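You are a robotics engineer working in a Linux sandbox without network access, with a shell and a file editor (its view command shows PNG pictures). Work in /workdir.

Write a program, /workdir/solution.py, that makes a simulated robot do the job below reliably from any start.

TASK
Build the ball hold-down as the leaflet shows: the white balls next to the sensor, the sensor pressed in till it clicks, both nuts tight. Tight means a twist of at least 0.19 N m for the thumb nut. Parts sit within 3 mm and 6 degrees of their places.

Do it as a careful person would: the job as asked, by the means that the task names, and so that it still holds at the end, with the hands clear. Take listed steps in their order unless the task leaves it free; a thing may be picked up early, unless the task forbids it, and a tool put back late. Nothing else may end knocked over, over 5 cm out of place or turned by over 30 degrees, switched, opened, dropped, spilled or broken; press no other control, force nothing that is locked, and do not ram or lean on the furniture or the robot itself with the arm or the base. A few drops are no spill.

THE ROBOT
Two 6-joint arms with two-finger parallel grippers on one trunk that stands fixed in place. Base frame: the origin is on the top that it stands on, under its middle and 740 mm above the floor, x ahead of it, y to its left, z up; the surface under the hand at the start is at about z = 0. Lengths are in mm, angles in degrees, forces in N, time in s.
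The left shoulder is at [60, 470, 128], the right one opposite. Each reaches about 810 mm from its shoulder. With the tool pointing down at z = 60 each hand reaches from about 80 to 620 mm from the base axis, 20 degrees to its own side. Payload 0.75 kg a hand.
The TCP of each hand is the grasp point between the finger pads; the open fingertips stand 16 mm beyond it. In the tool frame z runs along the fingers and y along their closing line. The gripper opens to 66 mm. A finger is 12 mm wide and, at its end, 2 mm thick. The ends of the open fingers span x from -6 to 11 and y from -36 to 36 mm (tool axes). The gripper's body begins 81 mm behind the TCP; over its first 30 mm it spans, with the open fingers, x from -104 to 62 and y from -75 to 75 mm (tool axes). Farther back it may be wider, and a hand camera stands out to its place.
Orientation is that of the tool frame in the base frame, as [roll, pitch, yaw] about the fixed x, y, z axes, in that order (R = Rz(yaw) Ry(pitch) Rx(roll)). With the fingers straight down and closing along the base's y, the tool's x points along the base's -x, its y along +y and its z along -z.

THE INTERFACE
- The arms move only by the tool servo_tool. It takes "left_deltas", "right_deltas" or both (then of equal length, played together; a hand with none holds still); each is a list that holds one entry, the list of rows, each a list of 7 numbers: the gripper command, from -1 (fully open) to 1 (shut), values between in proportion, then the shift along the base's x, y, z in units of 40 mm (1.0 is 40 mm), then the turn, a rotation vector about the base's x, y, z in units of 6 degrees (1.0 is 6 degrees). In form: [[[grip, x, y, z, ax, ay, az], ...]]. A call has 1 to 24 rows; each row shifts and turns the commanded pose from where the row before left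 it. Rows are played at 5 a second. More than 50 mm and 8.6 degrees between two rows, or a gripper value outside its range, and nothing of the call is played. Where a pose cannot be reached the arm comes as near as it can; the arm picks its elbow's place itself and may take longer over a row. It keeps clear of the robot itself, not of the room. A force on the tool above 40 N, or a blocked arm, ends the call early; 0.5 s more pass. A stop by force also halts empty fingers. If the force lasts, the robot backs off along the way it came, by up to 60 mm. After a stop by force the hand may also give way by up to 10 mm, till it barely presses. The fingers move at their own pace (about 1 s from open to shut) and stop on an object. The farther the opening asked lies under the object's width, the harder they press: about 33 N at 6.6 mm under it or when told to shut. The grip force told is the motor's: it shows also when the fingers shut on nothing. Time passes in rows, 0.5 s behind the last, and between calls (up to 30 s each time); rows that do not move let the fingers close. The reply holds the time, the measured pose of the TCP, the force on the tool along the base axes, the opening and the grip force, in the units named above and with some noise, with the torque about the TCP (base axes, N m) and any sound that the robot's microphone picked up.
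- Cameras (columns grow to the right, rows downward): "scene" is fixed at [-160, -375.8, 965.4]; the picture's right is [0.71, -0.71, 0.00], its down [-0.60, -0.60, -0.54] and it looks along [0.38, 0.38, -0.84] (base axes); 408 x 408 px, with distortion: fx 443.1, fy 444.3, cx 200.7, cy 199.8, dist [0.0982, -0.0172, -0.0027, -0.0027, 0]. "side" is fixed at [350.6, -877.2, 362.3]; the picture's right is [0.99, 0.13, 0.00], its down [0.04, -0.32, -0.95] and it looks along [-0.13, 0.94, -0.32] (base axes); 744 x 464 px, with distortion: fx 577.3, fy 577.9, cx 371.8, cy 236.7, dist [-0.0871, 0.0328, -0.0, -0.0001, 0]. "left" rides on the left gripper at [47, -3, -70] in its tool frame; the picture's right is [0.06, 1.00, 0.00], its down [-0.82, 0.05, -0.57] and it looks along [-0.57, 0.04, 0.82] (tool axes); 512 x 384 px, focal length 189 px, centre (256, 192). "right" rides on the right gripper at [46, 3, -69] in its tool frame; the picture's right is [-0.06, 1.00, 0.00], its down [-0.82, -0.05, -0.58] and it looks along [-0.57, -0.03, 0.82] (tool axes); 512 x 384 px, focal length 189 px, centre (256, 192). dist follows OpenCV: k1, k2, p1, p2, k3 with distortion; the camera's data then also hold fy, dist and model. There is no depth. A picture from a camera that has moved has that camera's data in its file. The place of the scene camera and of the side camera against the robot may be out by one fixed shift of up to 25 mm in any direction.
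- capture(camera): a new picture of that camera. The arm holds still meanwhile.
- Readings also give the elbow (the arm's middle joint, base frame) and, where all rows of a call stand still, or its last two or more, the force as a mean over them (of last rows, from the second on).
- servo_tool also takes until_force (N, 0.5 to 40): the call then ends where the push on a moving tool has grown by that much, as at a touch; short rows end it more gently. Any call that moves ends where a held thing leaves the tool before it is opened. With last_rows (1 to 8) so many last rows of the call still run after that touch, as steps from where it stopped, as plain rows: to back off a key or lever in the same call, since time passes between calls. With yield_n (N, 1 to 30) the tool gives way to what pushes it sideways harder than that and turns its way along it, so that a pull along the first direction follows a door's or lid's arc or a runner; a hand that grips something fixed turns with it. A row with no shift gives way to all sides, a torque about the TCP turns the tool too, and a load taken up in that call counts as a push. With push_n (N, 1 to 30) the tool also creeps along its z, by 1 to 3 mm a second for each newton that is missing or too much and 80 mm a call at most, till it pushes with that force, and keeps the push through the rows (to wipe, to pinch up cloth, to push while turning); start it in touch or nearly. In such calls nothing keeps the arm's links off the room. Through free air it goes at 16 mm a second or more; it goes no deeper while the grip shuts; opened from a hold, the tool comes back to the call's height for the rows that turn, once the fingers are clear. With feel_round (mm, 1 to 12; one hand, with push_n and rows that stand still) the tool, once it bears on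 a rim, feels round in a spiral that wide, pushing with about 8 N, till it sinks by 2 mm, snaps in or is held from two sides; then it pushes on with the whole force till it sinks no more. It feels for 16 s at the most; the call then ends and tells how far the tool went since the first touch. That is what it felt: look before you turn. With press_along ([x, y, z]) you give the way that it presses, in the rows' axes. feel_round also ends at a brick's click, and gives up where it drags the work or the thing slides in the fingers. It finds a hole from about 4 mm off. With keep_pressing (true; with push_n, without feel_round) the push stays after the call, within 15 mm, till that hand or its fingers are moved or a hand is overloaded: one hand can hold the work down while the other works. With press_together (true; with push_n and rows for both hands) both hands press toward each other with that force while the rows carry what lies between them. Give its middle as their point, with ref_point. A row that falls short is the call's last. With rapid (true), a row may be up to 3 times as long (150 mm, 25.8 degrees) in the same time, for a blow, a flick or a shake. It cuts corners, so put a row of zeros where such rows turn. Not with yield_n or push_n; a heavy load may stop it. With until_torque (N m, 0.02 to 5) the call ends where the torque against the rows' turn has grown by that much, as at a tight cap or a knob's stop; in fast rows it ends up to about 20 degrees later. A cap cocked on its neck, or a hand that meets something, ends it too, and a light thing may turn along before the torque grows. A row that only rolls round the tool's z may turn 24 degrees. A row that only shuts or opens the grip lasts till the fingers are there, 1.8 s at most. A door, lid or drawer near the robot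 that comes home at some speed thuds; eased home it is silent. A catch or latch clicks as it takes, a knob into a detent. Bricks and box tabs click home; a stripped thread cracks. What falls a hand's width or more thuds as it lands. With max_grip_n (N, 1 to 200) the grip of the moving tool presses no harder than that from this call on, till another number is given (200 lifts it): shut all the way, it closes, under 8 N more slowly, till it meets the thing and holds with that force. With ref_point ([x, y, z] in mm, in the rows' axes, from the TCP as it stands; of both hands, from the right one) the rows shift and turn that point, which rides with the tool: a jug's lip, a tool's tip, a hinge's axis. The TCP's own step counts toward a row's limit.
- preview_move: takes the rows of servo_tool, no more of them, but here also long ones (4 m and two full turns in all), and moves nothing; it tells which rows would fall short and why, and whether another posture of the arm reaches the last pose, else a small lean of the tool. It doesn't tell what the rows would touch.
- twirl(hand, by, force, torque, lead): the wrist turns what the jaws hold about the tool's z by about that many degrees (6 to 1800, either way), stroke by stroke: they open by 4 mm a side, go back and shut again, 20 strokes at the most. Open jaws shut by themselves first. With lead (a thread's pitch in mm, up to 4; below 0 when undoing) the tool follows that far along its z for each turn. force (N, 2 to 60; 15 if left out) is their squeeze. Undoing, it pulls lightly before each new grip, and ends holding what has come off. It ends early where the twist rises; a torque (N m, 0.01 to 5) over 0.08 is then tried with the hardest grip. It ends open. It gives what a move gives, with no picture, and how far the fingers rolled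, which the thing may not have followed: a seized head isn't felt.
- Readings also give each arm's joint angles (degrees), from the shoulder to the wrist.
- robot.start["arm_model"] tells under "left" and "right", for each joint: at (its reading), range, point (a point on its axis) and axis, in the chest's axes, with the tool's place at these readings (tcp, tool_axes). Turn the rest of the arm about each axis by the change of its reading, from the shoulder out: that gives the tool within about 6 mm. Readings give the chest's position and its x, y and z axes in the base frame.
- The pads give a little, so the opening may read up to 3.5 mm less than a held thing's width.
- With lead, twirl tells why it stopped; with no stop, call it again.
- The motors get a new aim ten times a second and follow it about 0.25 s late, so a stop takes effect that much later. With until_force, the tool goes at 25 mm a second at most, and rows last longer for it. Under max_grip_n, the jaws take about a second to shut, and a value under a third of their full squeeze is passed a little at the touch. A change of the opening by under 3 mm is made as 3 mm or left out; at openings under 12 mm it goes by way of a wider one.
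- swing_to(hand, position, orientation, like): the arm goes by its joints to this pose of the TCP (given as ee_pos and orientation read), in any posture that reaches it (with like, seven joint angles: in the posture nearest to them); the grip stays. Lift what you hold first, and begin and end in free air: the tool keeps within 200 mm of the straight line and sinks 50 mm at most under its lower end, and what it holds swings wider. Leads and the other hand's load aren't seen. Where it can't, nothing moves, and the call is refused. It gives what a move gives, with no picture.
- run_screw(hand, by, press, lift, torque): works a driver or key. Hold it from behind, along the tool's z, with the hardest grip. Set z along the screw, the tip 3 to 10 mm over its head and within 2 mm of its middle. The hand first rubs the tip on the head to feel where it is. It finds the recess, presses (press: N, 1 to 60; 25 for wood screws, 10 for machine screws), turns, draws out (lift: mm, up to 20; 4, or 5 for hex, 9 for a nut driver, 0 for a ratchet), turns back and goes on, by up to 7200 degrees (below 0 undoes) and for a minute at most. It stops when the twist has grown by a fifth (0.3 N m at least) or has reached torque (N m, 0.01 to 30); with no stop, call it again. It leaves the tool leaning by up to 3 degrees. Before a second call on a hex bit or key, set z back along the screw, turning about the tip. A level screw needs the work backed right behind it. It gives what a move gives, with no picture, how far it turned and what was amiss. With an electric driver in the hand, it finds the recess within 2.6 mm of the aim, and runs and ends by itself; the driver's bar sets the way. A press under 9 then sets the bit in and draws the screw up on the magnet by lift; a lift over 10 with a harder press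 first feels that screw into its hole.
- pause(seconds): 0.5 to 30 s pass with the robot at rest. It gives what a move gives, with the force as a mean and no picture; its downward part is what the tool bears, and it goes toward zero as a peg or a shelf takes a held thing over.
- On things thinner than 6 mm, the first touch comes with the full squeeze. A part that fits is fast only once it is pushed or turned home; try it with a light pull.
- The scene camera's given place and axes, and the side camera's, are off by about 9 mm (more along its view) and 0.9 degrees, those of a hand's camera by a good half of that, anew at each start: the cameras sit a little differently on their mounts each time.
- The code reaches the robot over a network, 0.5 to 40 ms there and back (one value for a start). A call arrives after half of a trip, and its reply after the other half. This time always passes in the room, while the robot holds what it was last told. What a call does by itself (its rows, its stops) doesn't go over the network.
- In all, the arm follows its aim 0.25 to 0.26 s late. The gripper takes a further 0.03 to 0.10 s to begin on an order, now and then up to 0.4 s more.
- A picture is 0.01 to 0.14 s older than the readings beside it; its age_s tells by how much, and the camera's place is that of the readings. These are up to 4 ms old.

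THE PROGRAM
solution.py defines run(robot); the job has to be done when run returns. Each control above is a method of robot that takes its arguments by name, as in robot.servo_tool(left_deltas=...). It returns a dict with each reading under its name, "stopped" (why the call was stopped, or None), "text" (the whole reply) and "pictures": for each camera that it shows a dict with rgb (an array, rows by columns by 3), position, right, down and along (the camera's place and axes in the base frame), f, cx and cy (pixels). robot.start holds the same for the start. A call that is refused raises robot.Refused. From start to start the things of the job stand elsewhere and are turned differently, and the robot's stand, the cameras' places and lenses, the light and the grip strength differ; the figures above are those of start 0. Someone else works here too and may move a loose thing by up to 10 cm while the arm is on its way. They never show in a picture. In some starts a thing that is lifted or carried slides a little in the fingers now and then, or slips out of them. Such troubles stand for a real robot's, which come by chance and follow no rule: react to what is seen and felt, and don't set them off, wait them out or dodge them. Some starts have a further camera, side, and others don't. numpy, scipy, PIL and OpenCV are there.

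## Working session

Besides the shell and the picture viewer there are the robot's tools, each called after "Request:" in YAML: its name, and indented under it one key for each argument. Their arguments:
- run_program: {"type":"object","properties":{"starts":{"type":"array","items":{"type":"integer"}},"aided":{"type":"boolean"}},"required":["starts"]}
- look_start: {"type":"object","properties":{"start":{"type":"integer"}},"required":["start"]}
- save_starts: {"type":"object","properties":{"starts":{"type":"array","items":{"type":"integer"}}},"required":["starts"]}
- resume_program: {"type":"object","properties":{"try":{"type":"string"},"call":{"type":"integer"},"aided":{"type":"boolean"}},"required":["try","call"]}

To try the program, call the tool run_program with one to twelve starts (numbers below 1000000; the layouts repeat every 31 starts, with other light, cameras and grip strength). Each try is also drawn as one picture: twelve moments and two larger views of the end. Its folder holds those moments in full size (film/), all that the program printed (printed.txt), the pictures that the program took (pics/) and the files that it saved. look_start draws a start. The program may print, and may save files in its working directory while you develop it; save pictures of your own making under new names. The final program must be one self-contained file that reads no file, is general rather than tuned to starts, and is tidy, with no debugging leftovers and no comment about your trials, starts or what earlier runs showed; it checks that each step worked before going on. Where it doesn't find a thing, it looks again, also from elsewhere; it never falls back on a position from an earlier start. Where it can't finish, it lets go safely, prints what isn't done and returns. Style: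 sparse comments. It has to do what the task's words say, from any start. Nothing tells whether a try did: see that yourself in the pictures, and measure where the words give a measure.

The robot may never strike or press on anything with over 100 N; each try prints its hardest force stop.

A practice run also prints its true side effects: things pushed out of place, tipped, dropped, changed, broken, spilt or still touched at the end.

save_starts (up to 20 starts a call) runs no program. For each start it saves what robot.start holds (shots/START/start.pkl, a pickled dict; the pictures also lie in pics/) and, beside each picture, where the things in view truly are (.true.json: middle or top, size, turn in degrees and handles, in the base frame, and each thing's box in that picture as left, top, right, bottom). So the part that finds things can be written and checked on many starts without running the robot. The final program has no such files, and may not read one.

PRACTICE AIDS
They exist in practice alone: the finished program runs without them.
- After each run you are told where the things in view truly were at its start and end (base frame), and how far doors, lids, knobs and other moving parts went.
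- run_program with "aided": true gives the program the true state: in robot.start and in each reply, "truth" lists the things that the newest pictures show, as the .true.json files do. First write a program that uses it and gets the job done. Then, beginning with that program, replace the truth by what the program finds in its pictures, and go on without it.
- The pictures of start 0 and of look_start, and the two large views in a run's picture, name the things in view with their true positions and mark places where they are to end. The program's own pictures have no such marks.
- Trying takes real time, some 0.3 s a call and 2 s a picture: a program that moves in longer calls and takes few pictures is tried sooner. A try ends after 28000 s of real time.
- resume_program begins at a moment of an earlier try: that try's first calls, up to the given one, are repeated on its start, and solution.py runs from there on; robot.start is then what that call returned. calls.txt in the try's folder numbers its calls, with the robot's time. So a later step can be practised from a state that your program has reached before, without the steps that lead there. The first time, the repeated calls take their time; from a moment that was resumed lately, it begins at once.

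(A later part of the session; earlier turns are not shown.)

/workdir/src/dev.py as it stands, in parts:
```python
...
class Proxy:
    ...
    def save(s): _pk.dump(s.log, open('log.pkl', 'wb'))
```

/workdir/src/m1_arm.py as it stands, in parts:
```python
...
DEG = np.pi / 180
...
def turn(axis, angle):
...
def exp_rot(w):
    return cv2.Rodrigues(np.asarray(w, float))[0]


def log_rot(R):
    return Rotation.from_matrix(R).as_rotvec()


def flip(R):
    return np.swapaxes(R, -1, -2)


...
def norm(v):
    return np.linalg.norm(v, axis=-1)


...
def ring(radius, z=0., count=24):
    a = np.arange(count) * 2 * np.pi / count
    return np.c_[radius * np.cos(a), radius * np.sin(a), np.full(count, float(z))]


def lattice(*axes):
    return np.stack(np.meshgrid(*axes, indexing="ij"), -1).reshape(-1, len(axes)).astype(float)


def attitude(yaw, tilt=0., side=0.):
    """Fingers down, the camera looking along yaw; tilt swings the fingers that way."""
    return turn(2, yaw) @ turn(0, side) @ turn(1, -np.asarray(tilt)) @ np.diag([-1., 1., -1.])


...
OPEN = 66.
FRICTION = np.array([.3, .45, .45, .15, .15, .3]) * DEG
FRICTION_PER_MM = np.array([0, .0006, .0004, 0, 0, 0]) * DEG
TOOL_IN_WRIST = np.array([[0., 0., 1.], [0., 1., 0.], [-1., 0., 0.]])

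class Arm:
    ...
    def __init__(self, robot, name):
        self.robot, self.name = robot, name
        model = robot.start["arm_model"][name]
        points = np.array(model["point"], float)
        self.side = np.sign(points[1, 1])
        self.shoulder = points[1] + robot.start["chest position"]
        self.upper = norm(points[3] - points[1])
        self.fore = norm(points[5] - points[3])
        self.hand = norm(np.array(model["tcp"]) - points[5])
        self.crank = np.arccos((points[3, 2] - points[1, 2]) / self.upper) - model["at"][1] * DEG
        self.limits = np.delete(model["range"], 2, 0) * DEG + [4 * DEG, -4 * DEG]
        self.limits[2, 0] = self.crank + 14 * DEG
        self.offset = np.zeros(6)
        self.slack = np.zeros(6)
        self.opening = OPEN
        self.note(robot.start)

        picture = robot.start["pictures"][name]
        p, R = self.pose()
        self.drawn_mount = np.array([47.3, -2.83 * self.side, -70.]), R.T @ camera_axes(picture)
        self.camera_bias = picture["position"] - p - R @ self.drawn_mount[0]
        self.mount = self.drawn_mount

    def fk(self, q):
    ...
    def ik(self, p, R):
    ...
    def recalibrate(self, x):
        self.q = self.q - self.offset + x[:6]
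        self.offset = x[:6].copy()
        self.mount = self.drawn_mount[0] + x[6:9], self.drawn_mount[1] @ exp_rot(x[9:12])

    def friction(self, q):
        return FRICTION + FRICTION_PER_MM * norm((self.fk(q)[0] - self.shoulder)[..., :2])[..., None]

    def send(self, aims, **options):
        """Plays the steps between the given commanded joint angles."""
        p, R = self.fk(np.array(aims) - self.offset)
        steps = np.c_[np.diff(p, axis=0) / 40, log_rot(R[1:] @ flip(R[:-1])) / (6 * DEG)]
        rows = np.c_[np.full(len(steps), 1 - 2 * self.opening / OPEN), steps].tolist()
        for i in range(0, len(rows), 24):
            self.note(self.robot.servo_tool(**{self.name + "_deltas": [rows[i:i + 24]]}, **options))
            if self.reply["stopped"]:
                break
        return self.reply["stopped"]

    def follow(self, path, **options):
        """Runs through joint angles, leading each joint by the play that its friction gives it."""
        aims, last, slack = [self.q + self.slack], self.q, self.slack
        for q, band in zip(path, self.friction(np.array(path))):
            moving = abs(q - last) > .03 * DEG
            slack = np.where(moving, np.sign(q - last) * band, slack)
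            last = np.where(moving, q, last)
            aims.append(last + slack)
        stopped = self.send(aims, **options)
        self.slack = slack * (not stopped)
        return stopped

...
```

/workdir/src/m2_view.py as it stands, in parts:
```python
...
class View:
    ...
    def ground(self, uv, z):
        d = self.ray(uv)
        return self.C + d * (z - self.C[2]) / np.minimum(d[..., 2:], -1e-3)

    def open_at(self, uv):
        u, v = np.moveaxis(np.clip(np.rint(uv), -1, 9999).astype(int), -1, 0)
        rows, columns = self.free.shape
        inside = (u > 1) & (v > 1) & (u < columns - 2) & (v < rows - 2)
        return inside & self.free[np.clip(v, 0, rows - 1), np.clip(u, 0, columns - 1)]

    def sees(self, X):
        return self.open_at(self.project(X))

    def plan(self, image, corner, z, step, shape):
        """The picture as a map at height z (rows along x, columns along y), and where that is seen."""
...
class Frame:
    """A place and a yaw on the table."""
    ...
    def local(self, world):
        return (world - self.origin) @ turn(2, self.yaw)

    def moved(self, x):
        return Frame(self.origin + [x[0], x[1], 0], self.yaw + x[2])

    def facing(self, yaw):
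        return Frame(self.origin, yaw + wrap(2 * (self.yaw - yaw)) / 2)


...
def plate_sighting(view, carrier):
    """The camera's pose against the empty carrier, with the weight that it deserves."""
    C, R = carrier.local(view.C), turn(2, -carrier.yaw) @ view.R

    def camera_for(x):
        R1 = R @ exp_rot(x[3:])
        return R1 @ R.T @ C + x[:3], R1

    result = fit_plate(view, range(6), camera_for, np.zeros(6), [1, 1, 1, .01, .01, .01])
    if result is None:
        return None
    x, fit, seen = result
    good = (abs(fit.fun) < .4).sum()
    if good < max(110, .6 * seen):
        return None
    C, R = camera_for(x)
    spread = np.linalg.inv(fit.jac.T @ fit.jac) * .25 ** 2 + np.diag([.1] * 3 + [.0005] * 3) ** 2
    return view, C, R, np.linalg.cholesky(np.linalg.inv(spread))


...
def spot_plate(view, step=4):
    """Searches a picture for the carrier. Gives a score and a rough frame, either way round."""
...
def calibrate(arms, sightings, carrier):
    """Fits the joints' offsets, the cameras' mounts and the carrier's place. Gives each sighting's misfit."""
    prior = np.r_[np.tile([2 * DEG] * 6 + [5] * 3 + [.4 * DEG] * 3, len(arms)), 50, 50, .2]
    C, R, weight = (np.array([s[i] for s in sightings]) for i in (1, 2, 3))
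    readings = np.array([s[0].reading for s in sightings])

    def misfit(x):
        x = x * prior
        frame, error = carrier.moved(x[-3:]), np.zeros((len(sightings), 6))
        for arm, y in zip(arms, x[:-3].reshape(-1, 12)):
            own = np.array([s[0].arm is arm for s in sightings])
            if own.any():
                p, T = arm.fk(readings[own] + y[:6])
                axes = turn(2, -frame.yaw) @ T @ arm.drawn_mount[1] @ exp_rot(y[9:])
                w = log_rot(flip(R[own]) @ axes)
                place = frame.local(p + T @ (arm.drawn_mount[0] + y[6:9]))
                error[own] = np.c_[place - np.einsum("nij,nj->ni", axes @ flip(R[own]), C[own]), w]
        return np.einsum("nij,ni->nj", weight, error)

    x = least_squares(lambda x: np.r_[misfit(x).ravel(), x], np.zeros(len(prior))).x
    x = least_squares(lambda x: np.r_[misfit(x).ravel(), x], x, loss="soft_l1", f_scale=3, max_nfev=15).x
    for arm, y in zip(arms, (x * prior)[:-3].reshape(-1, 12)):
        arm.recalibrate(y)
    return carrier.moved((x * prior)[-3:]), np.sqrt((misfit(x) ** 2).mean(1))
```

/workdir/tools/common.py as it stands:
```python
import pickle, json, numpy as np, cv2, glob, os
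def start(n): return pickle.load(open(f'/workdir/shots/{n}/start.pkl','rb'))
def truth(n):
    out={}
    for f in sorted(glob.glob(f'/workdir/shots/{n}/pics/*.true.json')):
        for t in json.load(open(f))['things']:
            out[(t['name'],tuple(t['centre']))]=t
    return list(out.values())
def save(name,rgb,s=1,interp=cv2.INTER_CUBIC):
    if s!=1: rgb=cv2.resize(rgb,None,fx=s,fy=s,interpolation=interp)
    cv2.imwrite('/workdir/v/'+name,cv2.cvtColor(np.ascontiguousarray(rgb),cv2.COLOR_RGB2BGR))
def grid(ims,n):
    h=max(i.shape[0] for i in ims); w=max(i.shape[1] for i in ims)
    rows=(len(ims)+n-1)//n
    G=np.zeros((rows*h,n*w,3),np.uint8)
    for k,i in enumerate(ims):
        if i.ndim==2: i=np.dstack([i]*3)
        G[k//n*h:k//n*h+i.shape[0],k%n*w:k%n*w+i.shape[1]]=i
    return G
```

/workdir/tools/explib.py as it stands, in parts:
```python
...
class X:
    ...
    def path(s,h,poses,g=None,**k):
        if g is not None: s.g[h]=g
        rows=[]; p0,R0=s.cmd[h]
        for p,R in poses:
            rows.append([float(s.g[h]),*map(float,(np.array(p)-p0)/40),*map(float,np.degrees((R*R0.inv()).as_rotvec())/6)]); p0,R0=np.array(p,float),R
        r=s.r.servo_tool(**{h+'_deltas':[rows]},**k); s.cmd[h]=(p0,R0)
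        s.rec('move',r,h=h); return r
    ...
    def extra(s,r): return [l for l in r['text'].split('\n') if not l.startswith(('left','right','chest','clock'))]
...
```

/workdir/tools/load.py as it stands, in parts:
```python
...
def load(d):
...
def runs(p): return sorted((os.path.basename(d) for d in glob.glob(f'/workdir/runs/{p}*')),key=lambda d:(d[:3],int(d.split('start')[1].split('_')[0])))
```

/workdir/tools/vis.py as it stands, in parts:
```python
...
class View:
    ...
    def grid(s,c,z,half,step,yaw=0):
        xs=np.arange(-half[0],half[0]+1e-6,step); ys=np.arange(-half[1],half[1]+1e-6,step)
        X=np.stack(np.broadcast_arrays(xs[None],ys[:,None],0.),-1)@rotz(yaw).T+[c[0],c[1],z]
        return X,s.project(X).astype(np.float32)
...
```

```bash
cd /workdir/tools; cat > t.py <<'E'
from load import *
for d in ['008_start14','008_start24']:
    r=load(d); L=r.log; k=1
    cmd={h:[np.array(r.start[h+'_ee_pos'],float),attitude(0.)] for h in r.arms}
    for i,(name,m,rep) in enumerate(L):
        if name=='servo_tool':
            for h in r.arms:
                for row in m.get(h+'_deltas',[[]])[0]:
                    cmd[h][0]=cmd[h][0]+np.array(row[1:4])*40; cmd[h][1]=exp_rot(np.array(row[4:])*6*DEG)@cmd[h][1]
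            last=rep
        if name=='mark' and L[i+1:i+2] and L[i+1][0]=='capture':
            k+=1; v=r.views[k]; h=m['arm']; a=r.arms[h]; p,R=a.fk(v.reading)
            if h=='left' or d[-2:]=='14': print(h[0],'dq',(v.reading-a.ik(*cmd[h]))/DEG,np.sign(m['slack']).astype(int),'dp',(p-cmd[h][0]).round(1),'dR',(log_rot(cmd[h][1].T@R)/DEG).round(1),(m['path'][-1]/DEG).round(),len(m['path']),[l for l in last['text'].split('\n') if not l.startswith(('left','right','chest','clock'))])
E
python t.py
```

```text
r dq [ 0.44  1.25 -2.26  0.02  1.79  0.19] [-1 -1  1 -1  1 -1] dp [2.8 1.9 7.1] dR [-0.8  0.1 -0.3] [  5. -28. 110.   0.  97. -85.] 15 []
r dq [-0.27  0.22 -0.94  0.28  1.93 -0.51] [ 1  1 -1 -1 -1  1] dp [-2.5 -2.3  3.8] dR [-1.1  0.5 -0.3] [ 37. -18. 102.   0.  95. -53.] 5 []
r dq [-0.35  0.45 -0.61  0.29  1.46 -0.84] [ 1  1 -1  1  1  1] dp [-0.3 -2.6  0.3] dR [-1.   0.9 -0.5] [ 55.   2.  82.   0.  96. -35.] 5 []
r dq [-0.26  1.02 -1.54  0.17  1.9  -0.7 ] [ 1  1 -1  1  1  1] dp [ 0.8 -1.9 -0.9] dR [-0.7  1.2 -0.5] [ 64.  28.  43.   0. 108. -26.] 5 []
l dq [ 0.22  0.22 -1.61 -0.05  1.88  0.24] [-1  1  1  1 -1 -1] dp [-1.3  0.8  7.6] dR [ 0.5 -0.   0. ] [ -5. -28. 110.   0.  97.  85.] 1 []
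l dq [ 0.53  0.41 -0.83 -0.19  2.12  0.71] [-1  1 -1 -1 -1 -1] dp [-2.   3.8  2.4] dR [1.5 0.9 0.2] [-37. -18. 102.   0.  95.  53.] 5 []
l dq [ 0.49  0.31 -0.61 -0.28  1.71  0.66] [-1  1 -1 -1  1 -1] dp [-0.2  4.1  1.2] dR [1.  1.  0.2] [-55.   2.  82.   0.  96.  35.] 5 []
l dq [ 0.29  0.69 -1.   -0.18  1.74  0.65] [-1  1 -1 -1  1 -1] dp [ 0.5  3.2 -0.9] dR [0.8 1.2 0.4] [-64.  28.  43.   0. 109.  26.] 5 []
l dq [ 0.18  2.31 -4.06  0.6   2.79  2.32] [-1  1 -1  1  1 -1] dp [ 1.4 -0.3 -0.1] dR [-1.3 -0.4  1.2] [ -79.   36.   40.   25.  111. -101.] 20 []
l dq [-0.56  0.96 -1.38 -0.18  1.79  0.31] [ 1 -1  1 -1 -1  1] dp [-2.6 -2.3  0.2] dR [-1.2  0.4  0.6] [-76.  -9. 106.  23.  60. -87.] 7 []
l dq [ 0.37  0.17 -0.31 -0.41  1.03  0.69] [-1  1 -1  1  1  1] dp [ 1.5  3.2 -0.5] dR [-0.6  1.   0.3] [-85.  17.  74.  30.  88. -51.] 9 []
l dq [ 0.1   1.55 -1.75  0.09  1.9  -0.32] [ 1 -1  1 -1 -1  1] dp [ 1.9 -0.7 -3. ] dR [-0.6  1.6 -0.3] [-46.  11.  77. -16.  83. -16.] 8 []
l dq [ 0.46  1.43 -1.66 -0.76  2.04  0.77] [-1 -1  1  1 -1  1] dp [ 1.6 -0.2 -3. ] dR [2.1 0.1 0.1] [-79.   5.  87.  20.  76.  67.] 21 []
l dq [-0.11  0.8  -0.96  0.58  2.22 -0.46] [ 1 -1  1 -1 -1  1] dp [-2.8  0.7 -3.2] dR [2.1 0.5 0.1] [-51.   3. 108. -24.  47.  86.] 8 []
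l dq [ 0.35  1.96 -3.2  -0.28  3.02 -0.62] [-1  1 -1  1  1  1] dp [ 1.7  2.  -1.1] dR [ 1.7 -0.3 -0.8] [-58.  31.  41.  -5. 108.  91.] 7 []
r dq [ 0.07  0.63 -0.68  0.45  1.42 -1.43] [ 1  1 -1 -1 -1  1] dp [-1.9 -1.8 -2.9] dR [ 1.4 -0.2 -1.4] [ 85.  24.  64. -30.  86. 115.] 21 []
r dq [ 0.13  1.45 -1.22 -0.28  1.76  0.02] [-1 -1  1  1 -1 -1] dp [ 0.1  1.5 -6.3] dR [ 1.1  1.7 -0.2] [61.  1. 96.  4. 53. 29.] 11 []
r dq [ 0.17  1.34 -1.79 -0.29  1.89  0.59] [-1  1 -1  1  1 -1] dp [-0.5  0.2 -3.6] dR [0.8 1.3 0.3] [53. 29. 49. 15. 91. 21.] 4 []
r dq [ 0.34  1.87 -1.17 -0.83  1.28  1.05] [-1 -1  1  1 -1 -1] dp [ -1.2   1.9 -12. ] dR [0.  2.2 0.6] [ 53.  22.  81.  25.  58. -18.] 6 []
r dq [-0.21  1.36 -2.27  0.58  2.05 -0.85] [ 1  1 -1 -1  1 -1] dp [-0.3 -1.3 -2.5] dR [-1.3  0.4 -0.4] [ 80.  47.  36. -23.  94. -45.] 14 []
r dq [ 0.08  2.17 -1.85  0.58  1.92 -0.9 ] [-1 -1  1  1 -1 -1] dp [ -1.3   1.8 -11.1] dR [-2.3  0.2 -0.9] [ 78.  27.  72. -20.  68. -69.] 6 []
r dq [ 0.05  0.09 -0.1  -0.49  1.2   0.4 ] [-1  1 -1  1  1 -1] dp [-2.3 -3.1 -1.6] dR [-1.3 -0.1  0.2] [  51.   28.   71.   30.   73. -115.] 8 []
l dq [ 0.01  0.28 -1.83 -0.06  2.11  0.45] [ 1  1  1  1 -1  1] dp [-1.4 -0.1  8.5] dR [ 0.6 -0.   0.4] [ -5. -28. 110.   0.  97.  85.] 1 []
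l dq [ 0.52  0.19 -0.93 -0.24  1.97  1.04] [-1  1 -1 -1 -1 -1] dp [-1.9  3.5  3.9] dR [1.1 0.6 0.5] [-37. -18. 102.   0.  95.  53.] 5 []
l dq [ 0.17  0.52 -1.11 -0.01  1.96  0.85] [-1  1 -1 -1  1 -1] dp [-0.5  2.6  2.4] dR [0.8 1.1 0.7] [-55.   2.  82.   0.  96.  35.] 5 []
l dq [ 0.12  1.25 -2.23  0.2   2.34  0.65] [-1  1 -1 -1  1 -1] dp [1.  1.7 0.7] dR [0.4 1.3 0.5] [-64.  28.  43.   0. 109.  26.] 5 []
l dq [ 0.24  1.59 -1.7  -0.01  1.58  1.66] [-1 -1  1  1 -1 -1] dp [ 1.3 -2.2 -2.1] dR [-1.5 -0.5  1.4] [ -84.   13.   76.   23.  100. -111.] 20 []
l dq [-0.57 -0.04 -1.   -0.67  2.27  0.55] [ 1 -1  1  1 -1  1] dp [-2.9  1.   3.3] dR [-1.1  0.4  0.3] [-74. -15. 128.  26.  46. -91.] 7 []
l dq [-0.29 -0.25 -0.57  0.72  1.5  -0.94] [ 1  1 -1 -1  1  1] dp [-3.1  2.4  3.1] dR [-1.  -0.1 -0.2] [-37. -12. 107. -22.  76. -60.] 8 []
l dq [ 0.22  0.03 -0.85 -0.46  1.94  0.87] [-1  1 -1  1  1  1] dp [0.1 3.9 3.3] dR [1.3 0.3 0.3] [-85. -11. 106.  22.  76.  60.] 29 []
l dq [ 0.08  1.38 -2.66 -0.28  2.45 -0.45] [ 1  1 -1 -1  1  1] dp [0.3 0.7 2.4] dR [ 1.1  0.4 -0.2] [-52.  33.  42. -12. 120.  64.] 9 []
l dq [ 0.31  1.78 -2.21 -0.07  2.33 -0.13] [-1 -1  1  1 -1  1] dp [ 2.9 -1.  -0.7] dR [ 1.9 -0.2 -0.4] [-58.   8.  77.  -5.  96.  93.] 7 []
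l dq [-0.04  0.67 -1.33  0.95  2.1  -0.8 ] [ 1 -1  1 -1 -1  1] dp [-0.4  1.   1.5] dR [ 1.7 -0.5 -0. ] [-40.  -3. 114. -33.  65. 129.] 6 []
```

```bash
cd /workdir/tools; cat > fr.py <<'E'
from load import *
import sys
def grav(a,q):
    e=np.sin(q[1]+a.crank); f=np.cos(q[1]+q[2]-np.pi/2)
    p,R=a.fk(q); z=R[:,2]; W=turn(2,q[0]); F=W@turn(1,q[1]+q[2]-np.pi/2); H=F@turn(0,q[3])
    t=lambda ax:ax@np.cross(z,[0,0,-1.])
    return np.array([e,f,t(W[:,1]),t(F[:,0]),t(H[:,1])])
D=[]
for d in runs('008'):
    r=load(d); L=r.log; k=1
    cmd={h:[np.array(r.start[h+'_ee_pos'],float),np.eye(3)] for h in r.arms}; O={h:[] for h in r.arms}
    for i,(name,m,rep) in enumerate(L):
        if name=='servo_tool':
            for h in r.arms:
                for row in m.get(h+'_deltas',[[]])[0]:
                    cmd[h][0]=cmd[h][0]+np.array(row[1:4])*40; cmd[h][1]=exp_rot(np.array(row[4:])*6*DEG)@cmd[h][1]
        if name=='mark' and L[i+1:i+2] and L[i+1][0]=='capture':
            k+=1; v=r.views[k]; h=m['arm']; a=r.arms[h]
            if m['path'][-1][2]<28*DEG: O[h].append(None)
            if not any(o is None for o in O[h]): O[h].append((cmd[h][0],cmd[h][1],v.reading,np.sign(m['slack']),grav(a,v.reading)))
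    for h in O:
        o=[x for x in O[h] if x is not None]
        if len(o)>5: D.append((d,r.arms[h],[np.array(x) for x in zip(*o)]))
def res(x,show=False):
    out=[]
    for i,(d,a,(p,R,q,s,g)) in enumerate(D):
        y=x[24+6*i:30+6*i]
        e=(q-a.ik(p+y[:3],R@exp_rot(y[3:]*DEG)@attitude(0.)))/DEG
        G=np.c_[0*g[:,0],g[:,:3]@x[12:15],g[:,1:3]@x[15:17],g[:,3]*x[17],g[:,4]*x[18],0*g[:,0]]
        B=x[6:12]+np.c_[0*g[:,0],x[19]*(g[:,0]+.6*g[:,1]),x[20]*g[:,1],abs(g[:,3])*x[21],abs(g[:,4])*x[22],0*g[:,0]]
        e=e-x[:6]-G+s*B
        if show: print(d,a.name,y,e.mean(0),e.std(0))
        out+=[e.ravel(),y*[.01,.01,.01,.1,.1,.1]]
    return np.concatenate(out+[x[:24]*.02])
s=least_squares(res,np.zeros(24+6*len(D)),loss='soft_l1',f_scale=.3); x=s.x; res(x,True)
print('bias',x[:6],'band',x[6:12],'grav',x[12:19],'bandload',x[19:23])
E
python fr.py
```

```text
008_start0 left [-0.86  0.5  10.57 -0.37  0.01 -0.39] [ 0.01  0.03 -0.02  0.2  -0.09 -0.03] [0.12 0.21 0.52 0.21 0.4  0.29]
008_start0 right [-0.04 -0.46  5.6   0.16  0.16  0.13] [ 0.12 -0.05  0.01 -0.18 -0.06  0.02] [0.25 0.24 0.48 0.2  0.22 0.28]
008_start2 right [-0.34 -1.29  6.12 -0.03  0.09  0.3 ] [ 0.03  0.04 -0.02  0.04 -0.    0.02] [0.11 0.14 0.15 0.13 0.11 0.19]
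008_start5 left [-0.32  0.69 10.32 -0.16 -0.04 -0.22] [ 0.01  0.05 -0.09  0.08  0.02 -0.02] [0.11 0.14 0.15 0.1  0.15 0.18]
008_start5 right [-1.47 -0.88  5.69 -0.11  0.08  0.15] [ 0.03  0.03 -0.02 -0.12 -0.01 -0.  ] [0.08 0.08 0.24 0.12 0.16 0.16]
008_start6 left [-0.64  0.33 11.05 -0.05 -0.01 -0.34] [ 0.07  0.02  0.02 -0.04 -0.01  0.  ] [0.14 0.15 0.34 0.14 0.3  0.12]
008_start6 right [-1.19 -1.63  6.03 -0.03  0.03  0.18] [-0.02 -0.    0.    0.   -0.03  0.  ] [0.15 0.15 0.31 0.12 0.18 0.19]
008_start12 left [-1.33  1.2  12.8  -0.29 -0.16 -0.4 ] [-0.04  0.05  0.03  0.05 -0.03 -0.01] [0.17 0.15 0.27 0.1  0.22 0.21]
008_start12 right [-0.68  0.23  6.11  0.01 -0.19  0.2 ] [-0.03 -0.01  0.04 -0.02  0.02  0.01] [0.17 0.22 0.22 0.21 0.16 0.25]
008_start14 left [-0.23 -0.12  9.54 -0.01 -0.31 -0.19] [ 0.03 -0.03  0.17 -0.06  0.09 -0.03] [0.18 0.2  0.38 0.21 0.23 0.22]
008_start14 right [ 0.22  0.37  8.25  0.08 -0.12  0.42] [-0.01  0.01  0.01  0.04  0.02 -0.  ] [0.15 0.22 0.35 0.14 0.2  0.21]
008_start20 left [-0.96  1.18 10.95 -0.16 -0.08 -0.2 ] [-0.06  0.06 -0.06  0.04  0.02  0.  ] [0.1  0.16 0.27 0.12 0.17 0.16]
008_start20 right [-0.3  -0.33  7.04  0.14  0.04  0.24] [-0.03  0.05 -0.02 -0.06  0.05  0.  ] [0.13 0.11 0.2  0.18 0.18 0.15]
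008_start21 left [-1.86  0.8  11.36 -0.15 -0.13 -0.2 ] [-0.03 -0.07 -0.05  0.07  0.02 -0.  ] [0.16 0.24 0.31 0.07 0.17 0.21]
008_start21 right [-0.13  0.62  8.18  0.07  0.    0.32] [-0.02  0.03 -0.01 -0.09  0.01  0.01] [0.17 0.21 0.35 0.16 0.32 0.23]
008_start24 left [-0.65  0.25 10.28 -0.17 -0.2  -0.36] [-0.   -0.    0.02  0.12  0.02 -0.  ] [0.15 0.09 0.15 0.14 0.09 0.17]
008_start24 right [-1.45 -0.95  6.94 -0.02  0.02  0.49] [-0.06 -0.01 -0.03  0.02  0.04 -0.01] [0.13 0.25 0.38 0.19 0.21 0.17]
008_start25 left [ 0.75 -0.09  8.72  0.07 -0.22 -0.11] [-0.01 -0.    0.14 -0.01 -0.07  0.  ] [0.2  0.29 0.51 0.17 0.29 0.18]
008_start25 right [-0.06 -1.56  6.99  0.43  0.13  0.34] [ 0.15 -0.15 -0.07 -0.1  -0.01  0.01] [0.27 0.22 0.3  0.35 0.2  0.3 ]
008_start26 left [-0.6   1.48 11.71 -0.27  0.08 -0.51] [ 0.09 -0.01 -0.01  0.04 -0.08  0.02] [0.17 0.07 0.15 0.17 0.17 0.2 ]
008_start26 right [ 0.01 -0.05  6.14 -0.32 -0.12  0.11] [-0.03 -0.05  0.01 -0.06 -0.01  0.05] [0.34 0.28 0.47 0.26 0.3  0.35]
008_start27 left [ 0.12  0.6   9.36  0.08  0.01 -0.3 ] [-0.01 -0.07  0.02 -0.07 -0.01  0.  ] [0.09 0.11 0.22 0.13 0.19 0.21]
008_start27 right [-0.12 -1.45  8.05  0.21 -0.16  0.35] [ 0.02  0.1  -0.11 -0.    0.1  -0.03] [0.13 0.37 0.7  0.2  0.47 0.22]
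bias [0.03 0.55 0.44 0.02 0.   0.1 ] band [0.27 0.19 0.58 0.1  0.08 0.33] grav [ 0.83  0.14  0.18  0.1  -0.2   0.5   0.45] bandload [ 0.48 -0.09  0.29  0.23]
```

```bash
cd /workdir/tools; cat > cal.py <<'E'
from load import *
import sys
D=pickle.load(open('/workdir/v/s008.pkl','rb'))
def grav(a,q):
    e=np.sin(q[1]+a.crank); f=np.cos(q[1]+q[2]-np.pi/2)
    p,R=a.fk(q); z=R[:,2]; W=turn(2,q[0]); F=W@turn(1,q[1]+q[2]-np.pi/2); H=F@turn(0,q[3])
    t=lambda ax:ax@np.cross(z,[0,0,-1.])
    return np.array([0,e+.6*f+.2*t(W[:,1]),f+.33*t(W[:,1]),t(F[:,0]),t(H[:,1]),0])
tot={}
for d,X in D.items():
    r=load(d); L=r.log; sg={}; k=1
    for i,(name,m,rep) in enumerate(L):
        if name=='mark' and L[i+1:i+2] and L[i+1][0]=='capture': k+=1; sg[k]=np.sign(m['slack'])
    S=[s for s,m in zip(X['S'],X['mis']) if s[7]>1 and m<8]; arms=list(r.arms.values()); carrier=Frame(*X['carrier'])
    Q,C,R,W=(np.array([s[i] for s in S]) for i in(1,2,3,4)); G=np.array([grav(r.arms[s[0]],s[1]) for s in S]); B=np.array([sg[s[7]] for s in S])
    line=d
    for mode in('base','flex','backlash','len','tiltbase','f','all'):
        pr=lambda m,v:v if mode in(m,'all') else 1e-9
        prior=np.r_[np.tile([2*DEG]*6+[5]*3+[.4*DEG]*3+[pr('flex',1*DEG)]*6+[pr('backlash',.3*DEG)]*6+[pr('len',3)]*3+[pr('tiltbase',.5*DEG)]+[pr('f',.01)],2),50,50,.2]
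        def misfit(x):
            x=x*prior; frame=carrier.moved(x[-3:]); error=np.zeros((len(S),6))
            for arm,y in zip(arms,x[:-3].reshape(2,-1)):
                own=np.array([s[0]==arm.name for s in S]); u,f,z=arm.upper,arm.fore,arm.shoulder.copy()
                arm.upper+=y[24]; arm.fore+=y[25]; arm.shoulder[2]+=y[26]
                p,T=arm.fk(Q[own]+y[:6]+G[own]*y[12:18]+B[own]*y[18:24]); arm.upper,arm.fore,arm.shoulder=u,f,z
                Tb=turn(0,y[27]); p=(p-z)@Tb.T+z; T=Tb@T
                axes=turn(2,-frame.yaw)@T@arm.drawn_mount[1]@exp_rot(y[9:12]); w=log_rot(flip(R[own])@axes)
                place=frame.local(p+T@(arm.drawn_mount[0]+y[6:9]))
                error[own]=np.c_[place-np.einsum("nij,nj->ni",axes@flip(R[own]),C[own]*(1+y[28])),w]
            misfit.e=error
            return np.einsum("nij,ni->nj",W,error)
        s=least_squares(lambda x:np.r_[misfit(x).ravel(),x],np.zeros(len(prior))); m=np.sqrt((misfit(s.x)**2).mean())
        line+=f' {mode} {m:.2f}'; tot.setdefault(mode,[]).append(m)
        if mode=='base': line+=str(misfit.e.std(0)*[1,1,1,57,57,57])
        if mode=='all': y=(s.x*prior)[:-3].reshape(2,-1); extra=y[:,12:24]/DEG
    print(line); print('    ',extra[0],extra[1])
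print({k:round(np.mean(v),2) for k,v in tot.items()})
E
python cal.py
```

```text
008_start0 base 2.25[0.36 0.3  0.47 0.26 0.24 0.16] flex 1.85 backlash 1.89 len 1.89 tiltbase 2.18 f 2.21 all 1.50
     [-0.   -0.16  0.61 -0.01 -0.4  -0.   -0.    0.05  0.06  0.02  0.01 -0.03] [-0.   -0.12 -0.3   0.21  0.29 -0.   -0.   -0.02 -0.    0.    0.   -0.01]
008_start2 base 2.09[0.28 0.28 0.28 0.25 0.23 0.13] flex 1.79 backlash 1.82 len 1.92 tiltbase 1.87 f 2.07 all 1.08
     [-0.    0.09  0.24 -0.04 -0.21 -0.    0.01 -0.05 -0.02  0.01  0.01  0.01] [ 0.    0.03  0.06 -0.64 -0.32  0.    0.04 -0.01  0.    0.01 -0.01 -0.01]
008_start5 base 2.44[0.47 0.28 0.5  0.31 0.29 0.14] flex 2.12 backlash 2.23 len 1.88 tiltbase 2.41 f 2.40 all 1.39
     [-0.   -0.08  0.59 -0.25 -0.44  0.   -0.01 -0.03 -0.04 -0.   -0.01 -0.03] [-0.    0.18 -1.54 -0.08  0.5   0.    0.   -0.05 -0.01 -0.01  0.01  0.01]
008_start6 base 3.60[0.72 0.54 0.47 0.21 0.28 0.16] flex 2.76 backlash 2.96 len 2.84 tiltbase 3.40 f 3.58 all 1.74
     [ 0.   -0.05 -1.28 -0.02  0.39  0.    0.02  0.04  0.09 -0.06  0.06 -0.11] [ 0.    0.43 -0.07  0.4  -0.29  0.    0.04  0.05  0.02 -0.02 -0.02 -0.06]
008_start12 base 3.52[2.75 1.81 2.25 0.46 0.57 0.21] flex 3.32 backlash 3.34 len 3.33 tiltbase 3.04 f 3.37 all 2.45
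     [-0.    0.05 -0.78 -0.18 -0.   -0.    0.01 -0.01  0.01  0.03 -0.02 -0.04] [ 0.   -0.05 -1.72  0.03  0.5   0.    0.02  0.03  0.05 -0.04  0.    0.01]
008_start14 base 2.17[0.28 0.41 0.39 0.24 0.24 0.21] flex 2.05 backlash 1.97 len 2.07 tiltbase 2.09 f 2.05 all 1.27
     [ 0.    0.21  0.73  0.06 -0.01  0.    0.01 -0.03 -0.06 -0.   -0.02  0.01] [ 0.    0.79 -0.26 -0.83  1.55 -0.   -0.03 -0.11 -0.22 -0.07 -0.11 -0.08]
008_start20 base 2.50[0.27 0.76 0.64 0.26 0.51 0.17] flex 1.99 backlash 1.83 len 2.21 tiltbase 2.50 f 2.21 all 1.33
     [ 0.   -0.33  1.28  0.18 -0.7  -0.    0.01  0.03  0.01  0.01  0.02 -0.04] [-0.    0.41  1.9   0.17 -0.2   0.    0.01  0.2   0.12  0.04  0.03 -0.07]
008_start21 base 3.84[0.75 0.66 0.59 0.2  0.24 0.18] flex 3.16 backlash 3.42 len 2.41 tiltbase 3.68 f 3.80 all 1.67
     [ 0.   -0.12 -0.13  0.02  0.18  0.    0.01 -0.01  0.   -0.05  0.04 -0.03] [ 0.   -0.05  0.49 -0.3  -0.31 -0.   -0.01  0.01 -0.03 -0.05 -0.01 -0.04]
008_start24 base 1.32[0.1  0.16 0.26 0.18 0.14 0.09] flex 1.09 backlash 1.18 len 1.26 tiltbase 1.28 f 1.31 all 0.76
     [-0.    0.06 -0.05  0.07  0.11 -0.    0.    0.03  0.   -0.   -0.01  0.02] [-0.    0.04 -0.08  0.43 -0.    0.    0.01 -0.03 -0.06  0.02 -0.04 -0.05]
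008_start25 base 2.35[0.36 0.27 0.41 0.32 0.31 0.17] flex 2.21 backlash 1.95 len 1.99 tiltbase 1.97 f 2.08 all 1.15
     [-0.   -0.29 -0.31  0.02  0.31 -0.    0.01 -0.01 -0.05  0.05 -0.02  0.06] [ 0.   -0.05 -0.17  0.33  0.05  0.    0.02  0.02  0.03  0.    0.02 -0.01]
008_start26 base 2.03[0.23 0.3  0.29 0.28 0.13 0.09] flex 1.95 backlash 1.85 len 2.01 tiltbase 1.65 f 2.03 all 1.25
     [-0.   -0.1  -0.41  0.21 -0.1   0.   -0.03  0.05  0.08  0.05  0.02 -0.04] [ 0.    0.06 -1.18  0.43  0.31 -0.    0.02 -0.02 -0.    0.02 -0.03  0.01]
008_start27 base 2.05[0.52 0.2  0.56 0.26 0.18 0.21] flex 1.75 backlash 1.94 len 1.82 tiltbase 2.01 f 1.91 all 1.11
     [-0.   -0.04 -0.27  0.38  0.15 -0.    0.03  0.09  0.12 -0.01  0.11 -0.01] [ 0.   -0.11  1.2  -0.28 -0.44 -0.    0.01 -0.02 -0.02  0.   -0.   -0.02]
{'base': np.float64(2.51), 'flex': np.float64(2.17), 'backlash': np.float64(2.2), 'len': np.float64(2.14), 'tiltbase': np.float64(2.34), 'f': np.float64(2.42), 'all': np.float64(1.39)}
```

```bash
cd /workdir/src; python - <<'E'
s=open('m1_arm.py').read()
s=s.replace('''FRICTION = np.array([.3, .45, .45, .15, .15, .3]) * DEG
FRICTION_PER_MM = np.array([0, .0006, .0004, 0, 0, 0]) * DEG
''','''FRICTION = np.array([[.27, .19, .52, .13, .1, .33], [0, .48, 0, 0, 0, 0]]) * DEG
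SAG = np.array([[0, .3, .52, 0, 0, 0], [0, .8, 0, 0, 0, 0]]) * DEG
''')
s=s.replace('''    def friction(self, q):
        return FRICTION + FRICTION_PER_MM * norm((self.fk(q)[0] - self.shoulder)[..., :2])[..., None]
''','''    def by_load(self, table, q):
        load = np.sin(q[..., 1] + self.crank) + .6 * np.sin(q[..., 1] + q[..., 2])
        return table[0] + table[1] * load[..., None]
''').replace("self.friction(np.array(path))","self.by_load(FRICTION, np.array(path))")
s=s.replace('''        p, R = self.fk(np.array(aims) - self.offset)
''','''        aims = np.array(aims)
        p, R = self.fk(aims - self.offset - self.by_load(SAG, aims))
''').replace("stopped = self.send(aims, **options)","stopped = self.send(aims + aims[-1:], **options)")
s=s.replace("self.limits[2, 0] = self.crank + 14 * DEG","self.limits[2, 0] = self.crank + 13 * DEG")
open('m1_arm.py','w').write(s)
s=open('m2_view.py').read()
s=s.replace("np.diag([.1] * 3 + [.0005] * 3)","np.diag([.35] * 3 + [.002] * 3)").replace('f_scale=3, max_nfev=15','f_scale=1.5, max_nfev=15')
open('m2_view.py','w').write(s)
E
cd ../tools; cat >> load.py <<'E'
def calibrated(d):
    f=f'/workdir/v/cal_{d}.pkl'
    if os.path.exists(f): x,fr=pickle.load(open(f,'rb')); r=load(d); [a.recalibrate(y) for a,y in zip(r.arms.values(),x)]; r.found=Frame(*fr)
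    else:
        r=load(d); S=[]
        for v in r.views[:24]:
            sc,fr=spot_plate(v); si=fr and plate_sighting(v,fr.facing(r.carrier.yaw))
            if si: S.append(si)
        r.found,mis=calibrate(list(r.arms.values()),S,r.carrier); print(d,mis.round(1),r.found.origin-r.carrier.origin)
        pickle.dump(([np.r_[a.offset,a.mount[0]-a.drawn_mount[0],log_rot(a.drawn_mount[1].T@a.mount[1])] for a in r.arms.values()],(r.found.origin,r.found.yaw)),open(f,'wb'))
    for v in r.views: v.place()
    return r
E
cat > t.py <<'E'
from load import *
ims=[]
for d in runs('008'):
    r=calibrated(d); ims.append(r.views[3].rgb[:200])
save('a.png',grid(ims,3))
E
python t.py
```

```text
008_start0 [0.8 1.6 0.9 0.8 1.2 1.1 1.1 0.4 1.1 1.4 1.5 1.  1.  0.9 1.  1.5 1.  1.1 1.4 1.5 0.6 0.7 1.4 1.2] [1.16 3.16 0.  ]
008_start2 [0.6 1.8 1.2 1.1 1.4 0.7 0.8 0.8 0.4 0.5 0.7 0.4 0.3 0.5 0.6 0.7 1.5 1.2 1.1 0.8 1.4 1.3 1.7] [ 3.54 -3.53  0.  ]
008_start5 [1.2 1.3 2.1 1.4 0.9 1.4 1.4 1.7 1.3 1.1 0.9 0.8 1.2 1.3 0.8 1.2 0.9 1.2 0.9 3.5 1.  1.4 1.3] [3.4  3.81 0.  ]
008_start6 [0.7 0.8 6.1 1.6 1.4 2.2 3.4 1.6 1.5 2.1 1.9 2.  0.6 0.8 1.2 0.7 1.6 1.5 1.3 1.4 1.6 1.  1.2 1.4] [1.78 0.94 0.  ]
008_start12 [1.9 4.2 4.8 4.8 1.7 0.5 1.6 1.5 1.5 1.7 0.7 1.  0.7 1.4 1.6 1.4 1.6 1.3 0.8 4.9 2.3 2. ] [-1.37  4.54  0.  ]
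008_start14 [0.7 1.  1.2 0.5 0.2 0.8 0.9 0.8 1.  0.8 1.  0.9 1.3 2.  1.7 2.3 0.9 0.7 0.7 0.9] [ 2.47 -0.23  0.  ]
008_start20 [2.2 2.4 1.3 1.2 1.  1.4 0.6 0.9 1.5 1.3 0.7 1.2 0.6 1.3 1.2 1.4 0.6 0.7 1.6] [ 4.03 -0.1   0.  ]
008_start21 [1.4 1.4 2.5 1.4 1.2 2.5 2.  1.  1.4 1.9 1.5 1.1 1.1 1.1 1.3 0.8 0.9 1.  1.2 2.2 0.7 1.2 1.1 2. ] [ 3.27 -0.59  0.  ]
008_start24 [0.7 0.6 0.9 0.6 0.3 0.5 0.3 0.4 0.5 0.2 0.3 0.6 0.7 0.2 0.9 0.3 0.7 0.7 0.9 0.7 0.8 0.5 1. ] [ 1.91 -1.95  0.  ]
008_start25 [0.8 0.6 0.4 1.7 3.  0.7 1.7 1.1 1.1 0.9 1.3 0.8 0.7 0.5 0.5 0.6 0.7] [2.29 1.73 0.  ]
008_start26 [0.6 2.  1.2 0.9 0.8 0.7 0.6 1.  1.3 0.8 6.7 0.8 0.6 0.8 1.  1.4 1.1 1.3 1.4 0.9 1.  1. ] [1.8 4.7 0. ]
008_start27 [0.9 1.2 0.9 0.8 1.5 3.9 1.2 1.  0.6 1.2 1.3 1.8 1.5 1.1 1.1 0.6 1.4 0.7 0.8 0.9 1.4] [-4.12  1.85  0.  ]
```

View /workdir/v/a.png

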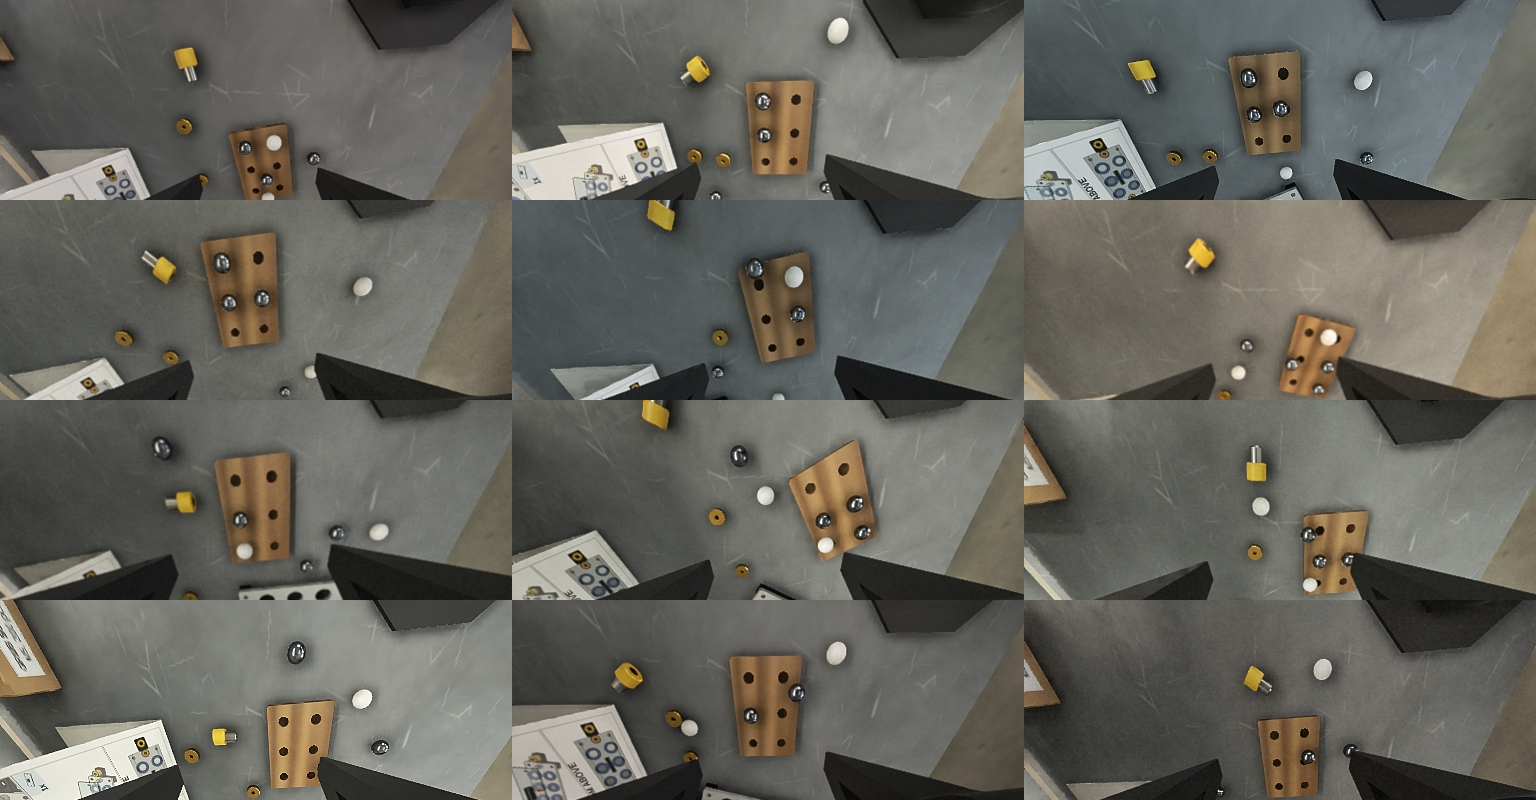

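```bash
cd /workdir/tools; cat > t.py <<'E'
from load import *
import collections
rng=np.random.default_rng(0)
P=collections.defaultdict(list); ST=collections.defaultdict(list)
for d in runs('008'):
    r=calibrated(d); sh=r.found.origin-r.carrier.origin
    for v in r.views[2:]:
        uv=lattice(np.arange(4,512,8),np.arange(4,384,8)); g=v.ground(uv,0); ok=v.open_at(uv)&(norm(g[:,:2]-v.C[:2])<v.C[2])&(g[:,0]<480)
        tb=np.median(v.rgb[uv[ok,1].astype(int),uv[ok,0].astype(int)],0); rel=(v.rgb/tb).astype(np.float32)
        for t in r.truth:
            c=np.array(t['centre'])+sh
            if t['name'] in('ball carrier','card sensor') or not v.sees(c+ring(22)).all() or norm(c[:2]-v.C[:2])>1.1*v.C[2]: continue
            im,_,X=v.plan(rel,c[:2]-24,c[2]+(10 if 'cover' in t['name'] else 0),1,(49,49)); P[t['name']].append(im)
            m=norm(X[...,:2]-c[:2]); m=(m<10) if t['name']!='ball cup' else (m>14)&(m<18)
            ST[t['name']].append(np.median(im[m],0))
ims=[]
for k,v in P.items():
    s=np.array(ST[k]); print(k,len(v),'pct5',np.percentile(s,3,0),'med',np.median(s,0),'pct95',np.percentile(s,97,0),'warm',np.percentile((s[:,0]-s[:,2])/(s[:,0]+s[:,2]),[2,50,98]),'g/r',np.percentile(s[:,1]/s[:,0],[2,50,98]))
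    for i in rng.choice(len(v),60 if 'steel' in k else 20): ims.append(np.clip(v[i]*110,0,255).astype(np.uint8))
save('a.png',grid(ims,20),1.5)
E
python t.py
```

```text
steel ball 195 pct5 [0.51 0.53 0.56] med [0.72 0.74 0.78] pct95 [1.06 1.05 1.09] warm [-0.1  -0.03  0.05] g/r [0.93 1.02 1.09]
nylon ball 113 pct5 [1.5  1.46 1.42] med [1.89 1.89 1.89] pct95 [2.24 2.22 2.27] warm [-0.06  0.01  0.05] g/r [0.95 0.99 1.06]
thumb nut 107 pct5 [0.93 0.71 0.31] med [1.19 0.91 0.41] pct95 [1.83 1.54 0.8 ] warm [0.36 0.47 0.54] g/r [0.74 0.76 0.84]
ball cup 270 pct5 [0.13 0.27 0.67] med [0.29 0.52 1.09] pct95 [0.55 0.86 1.63] warm [-0.72 -0.56 -0.41] g/r [1.39 1.75 2.38]
ball cover 18 pct5 [0.23 0.23 0.22] med [0.32 0.31 0.3 ] pct95 [0.43 0.41 0.4 ] warm [0.   0.04 0.08] g/r [0.94 0.96 1.01]
```

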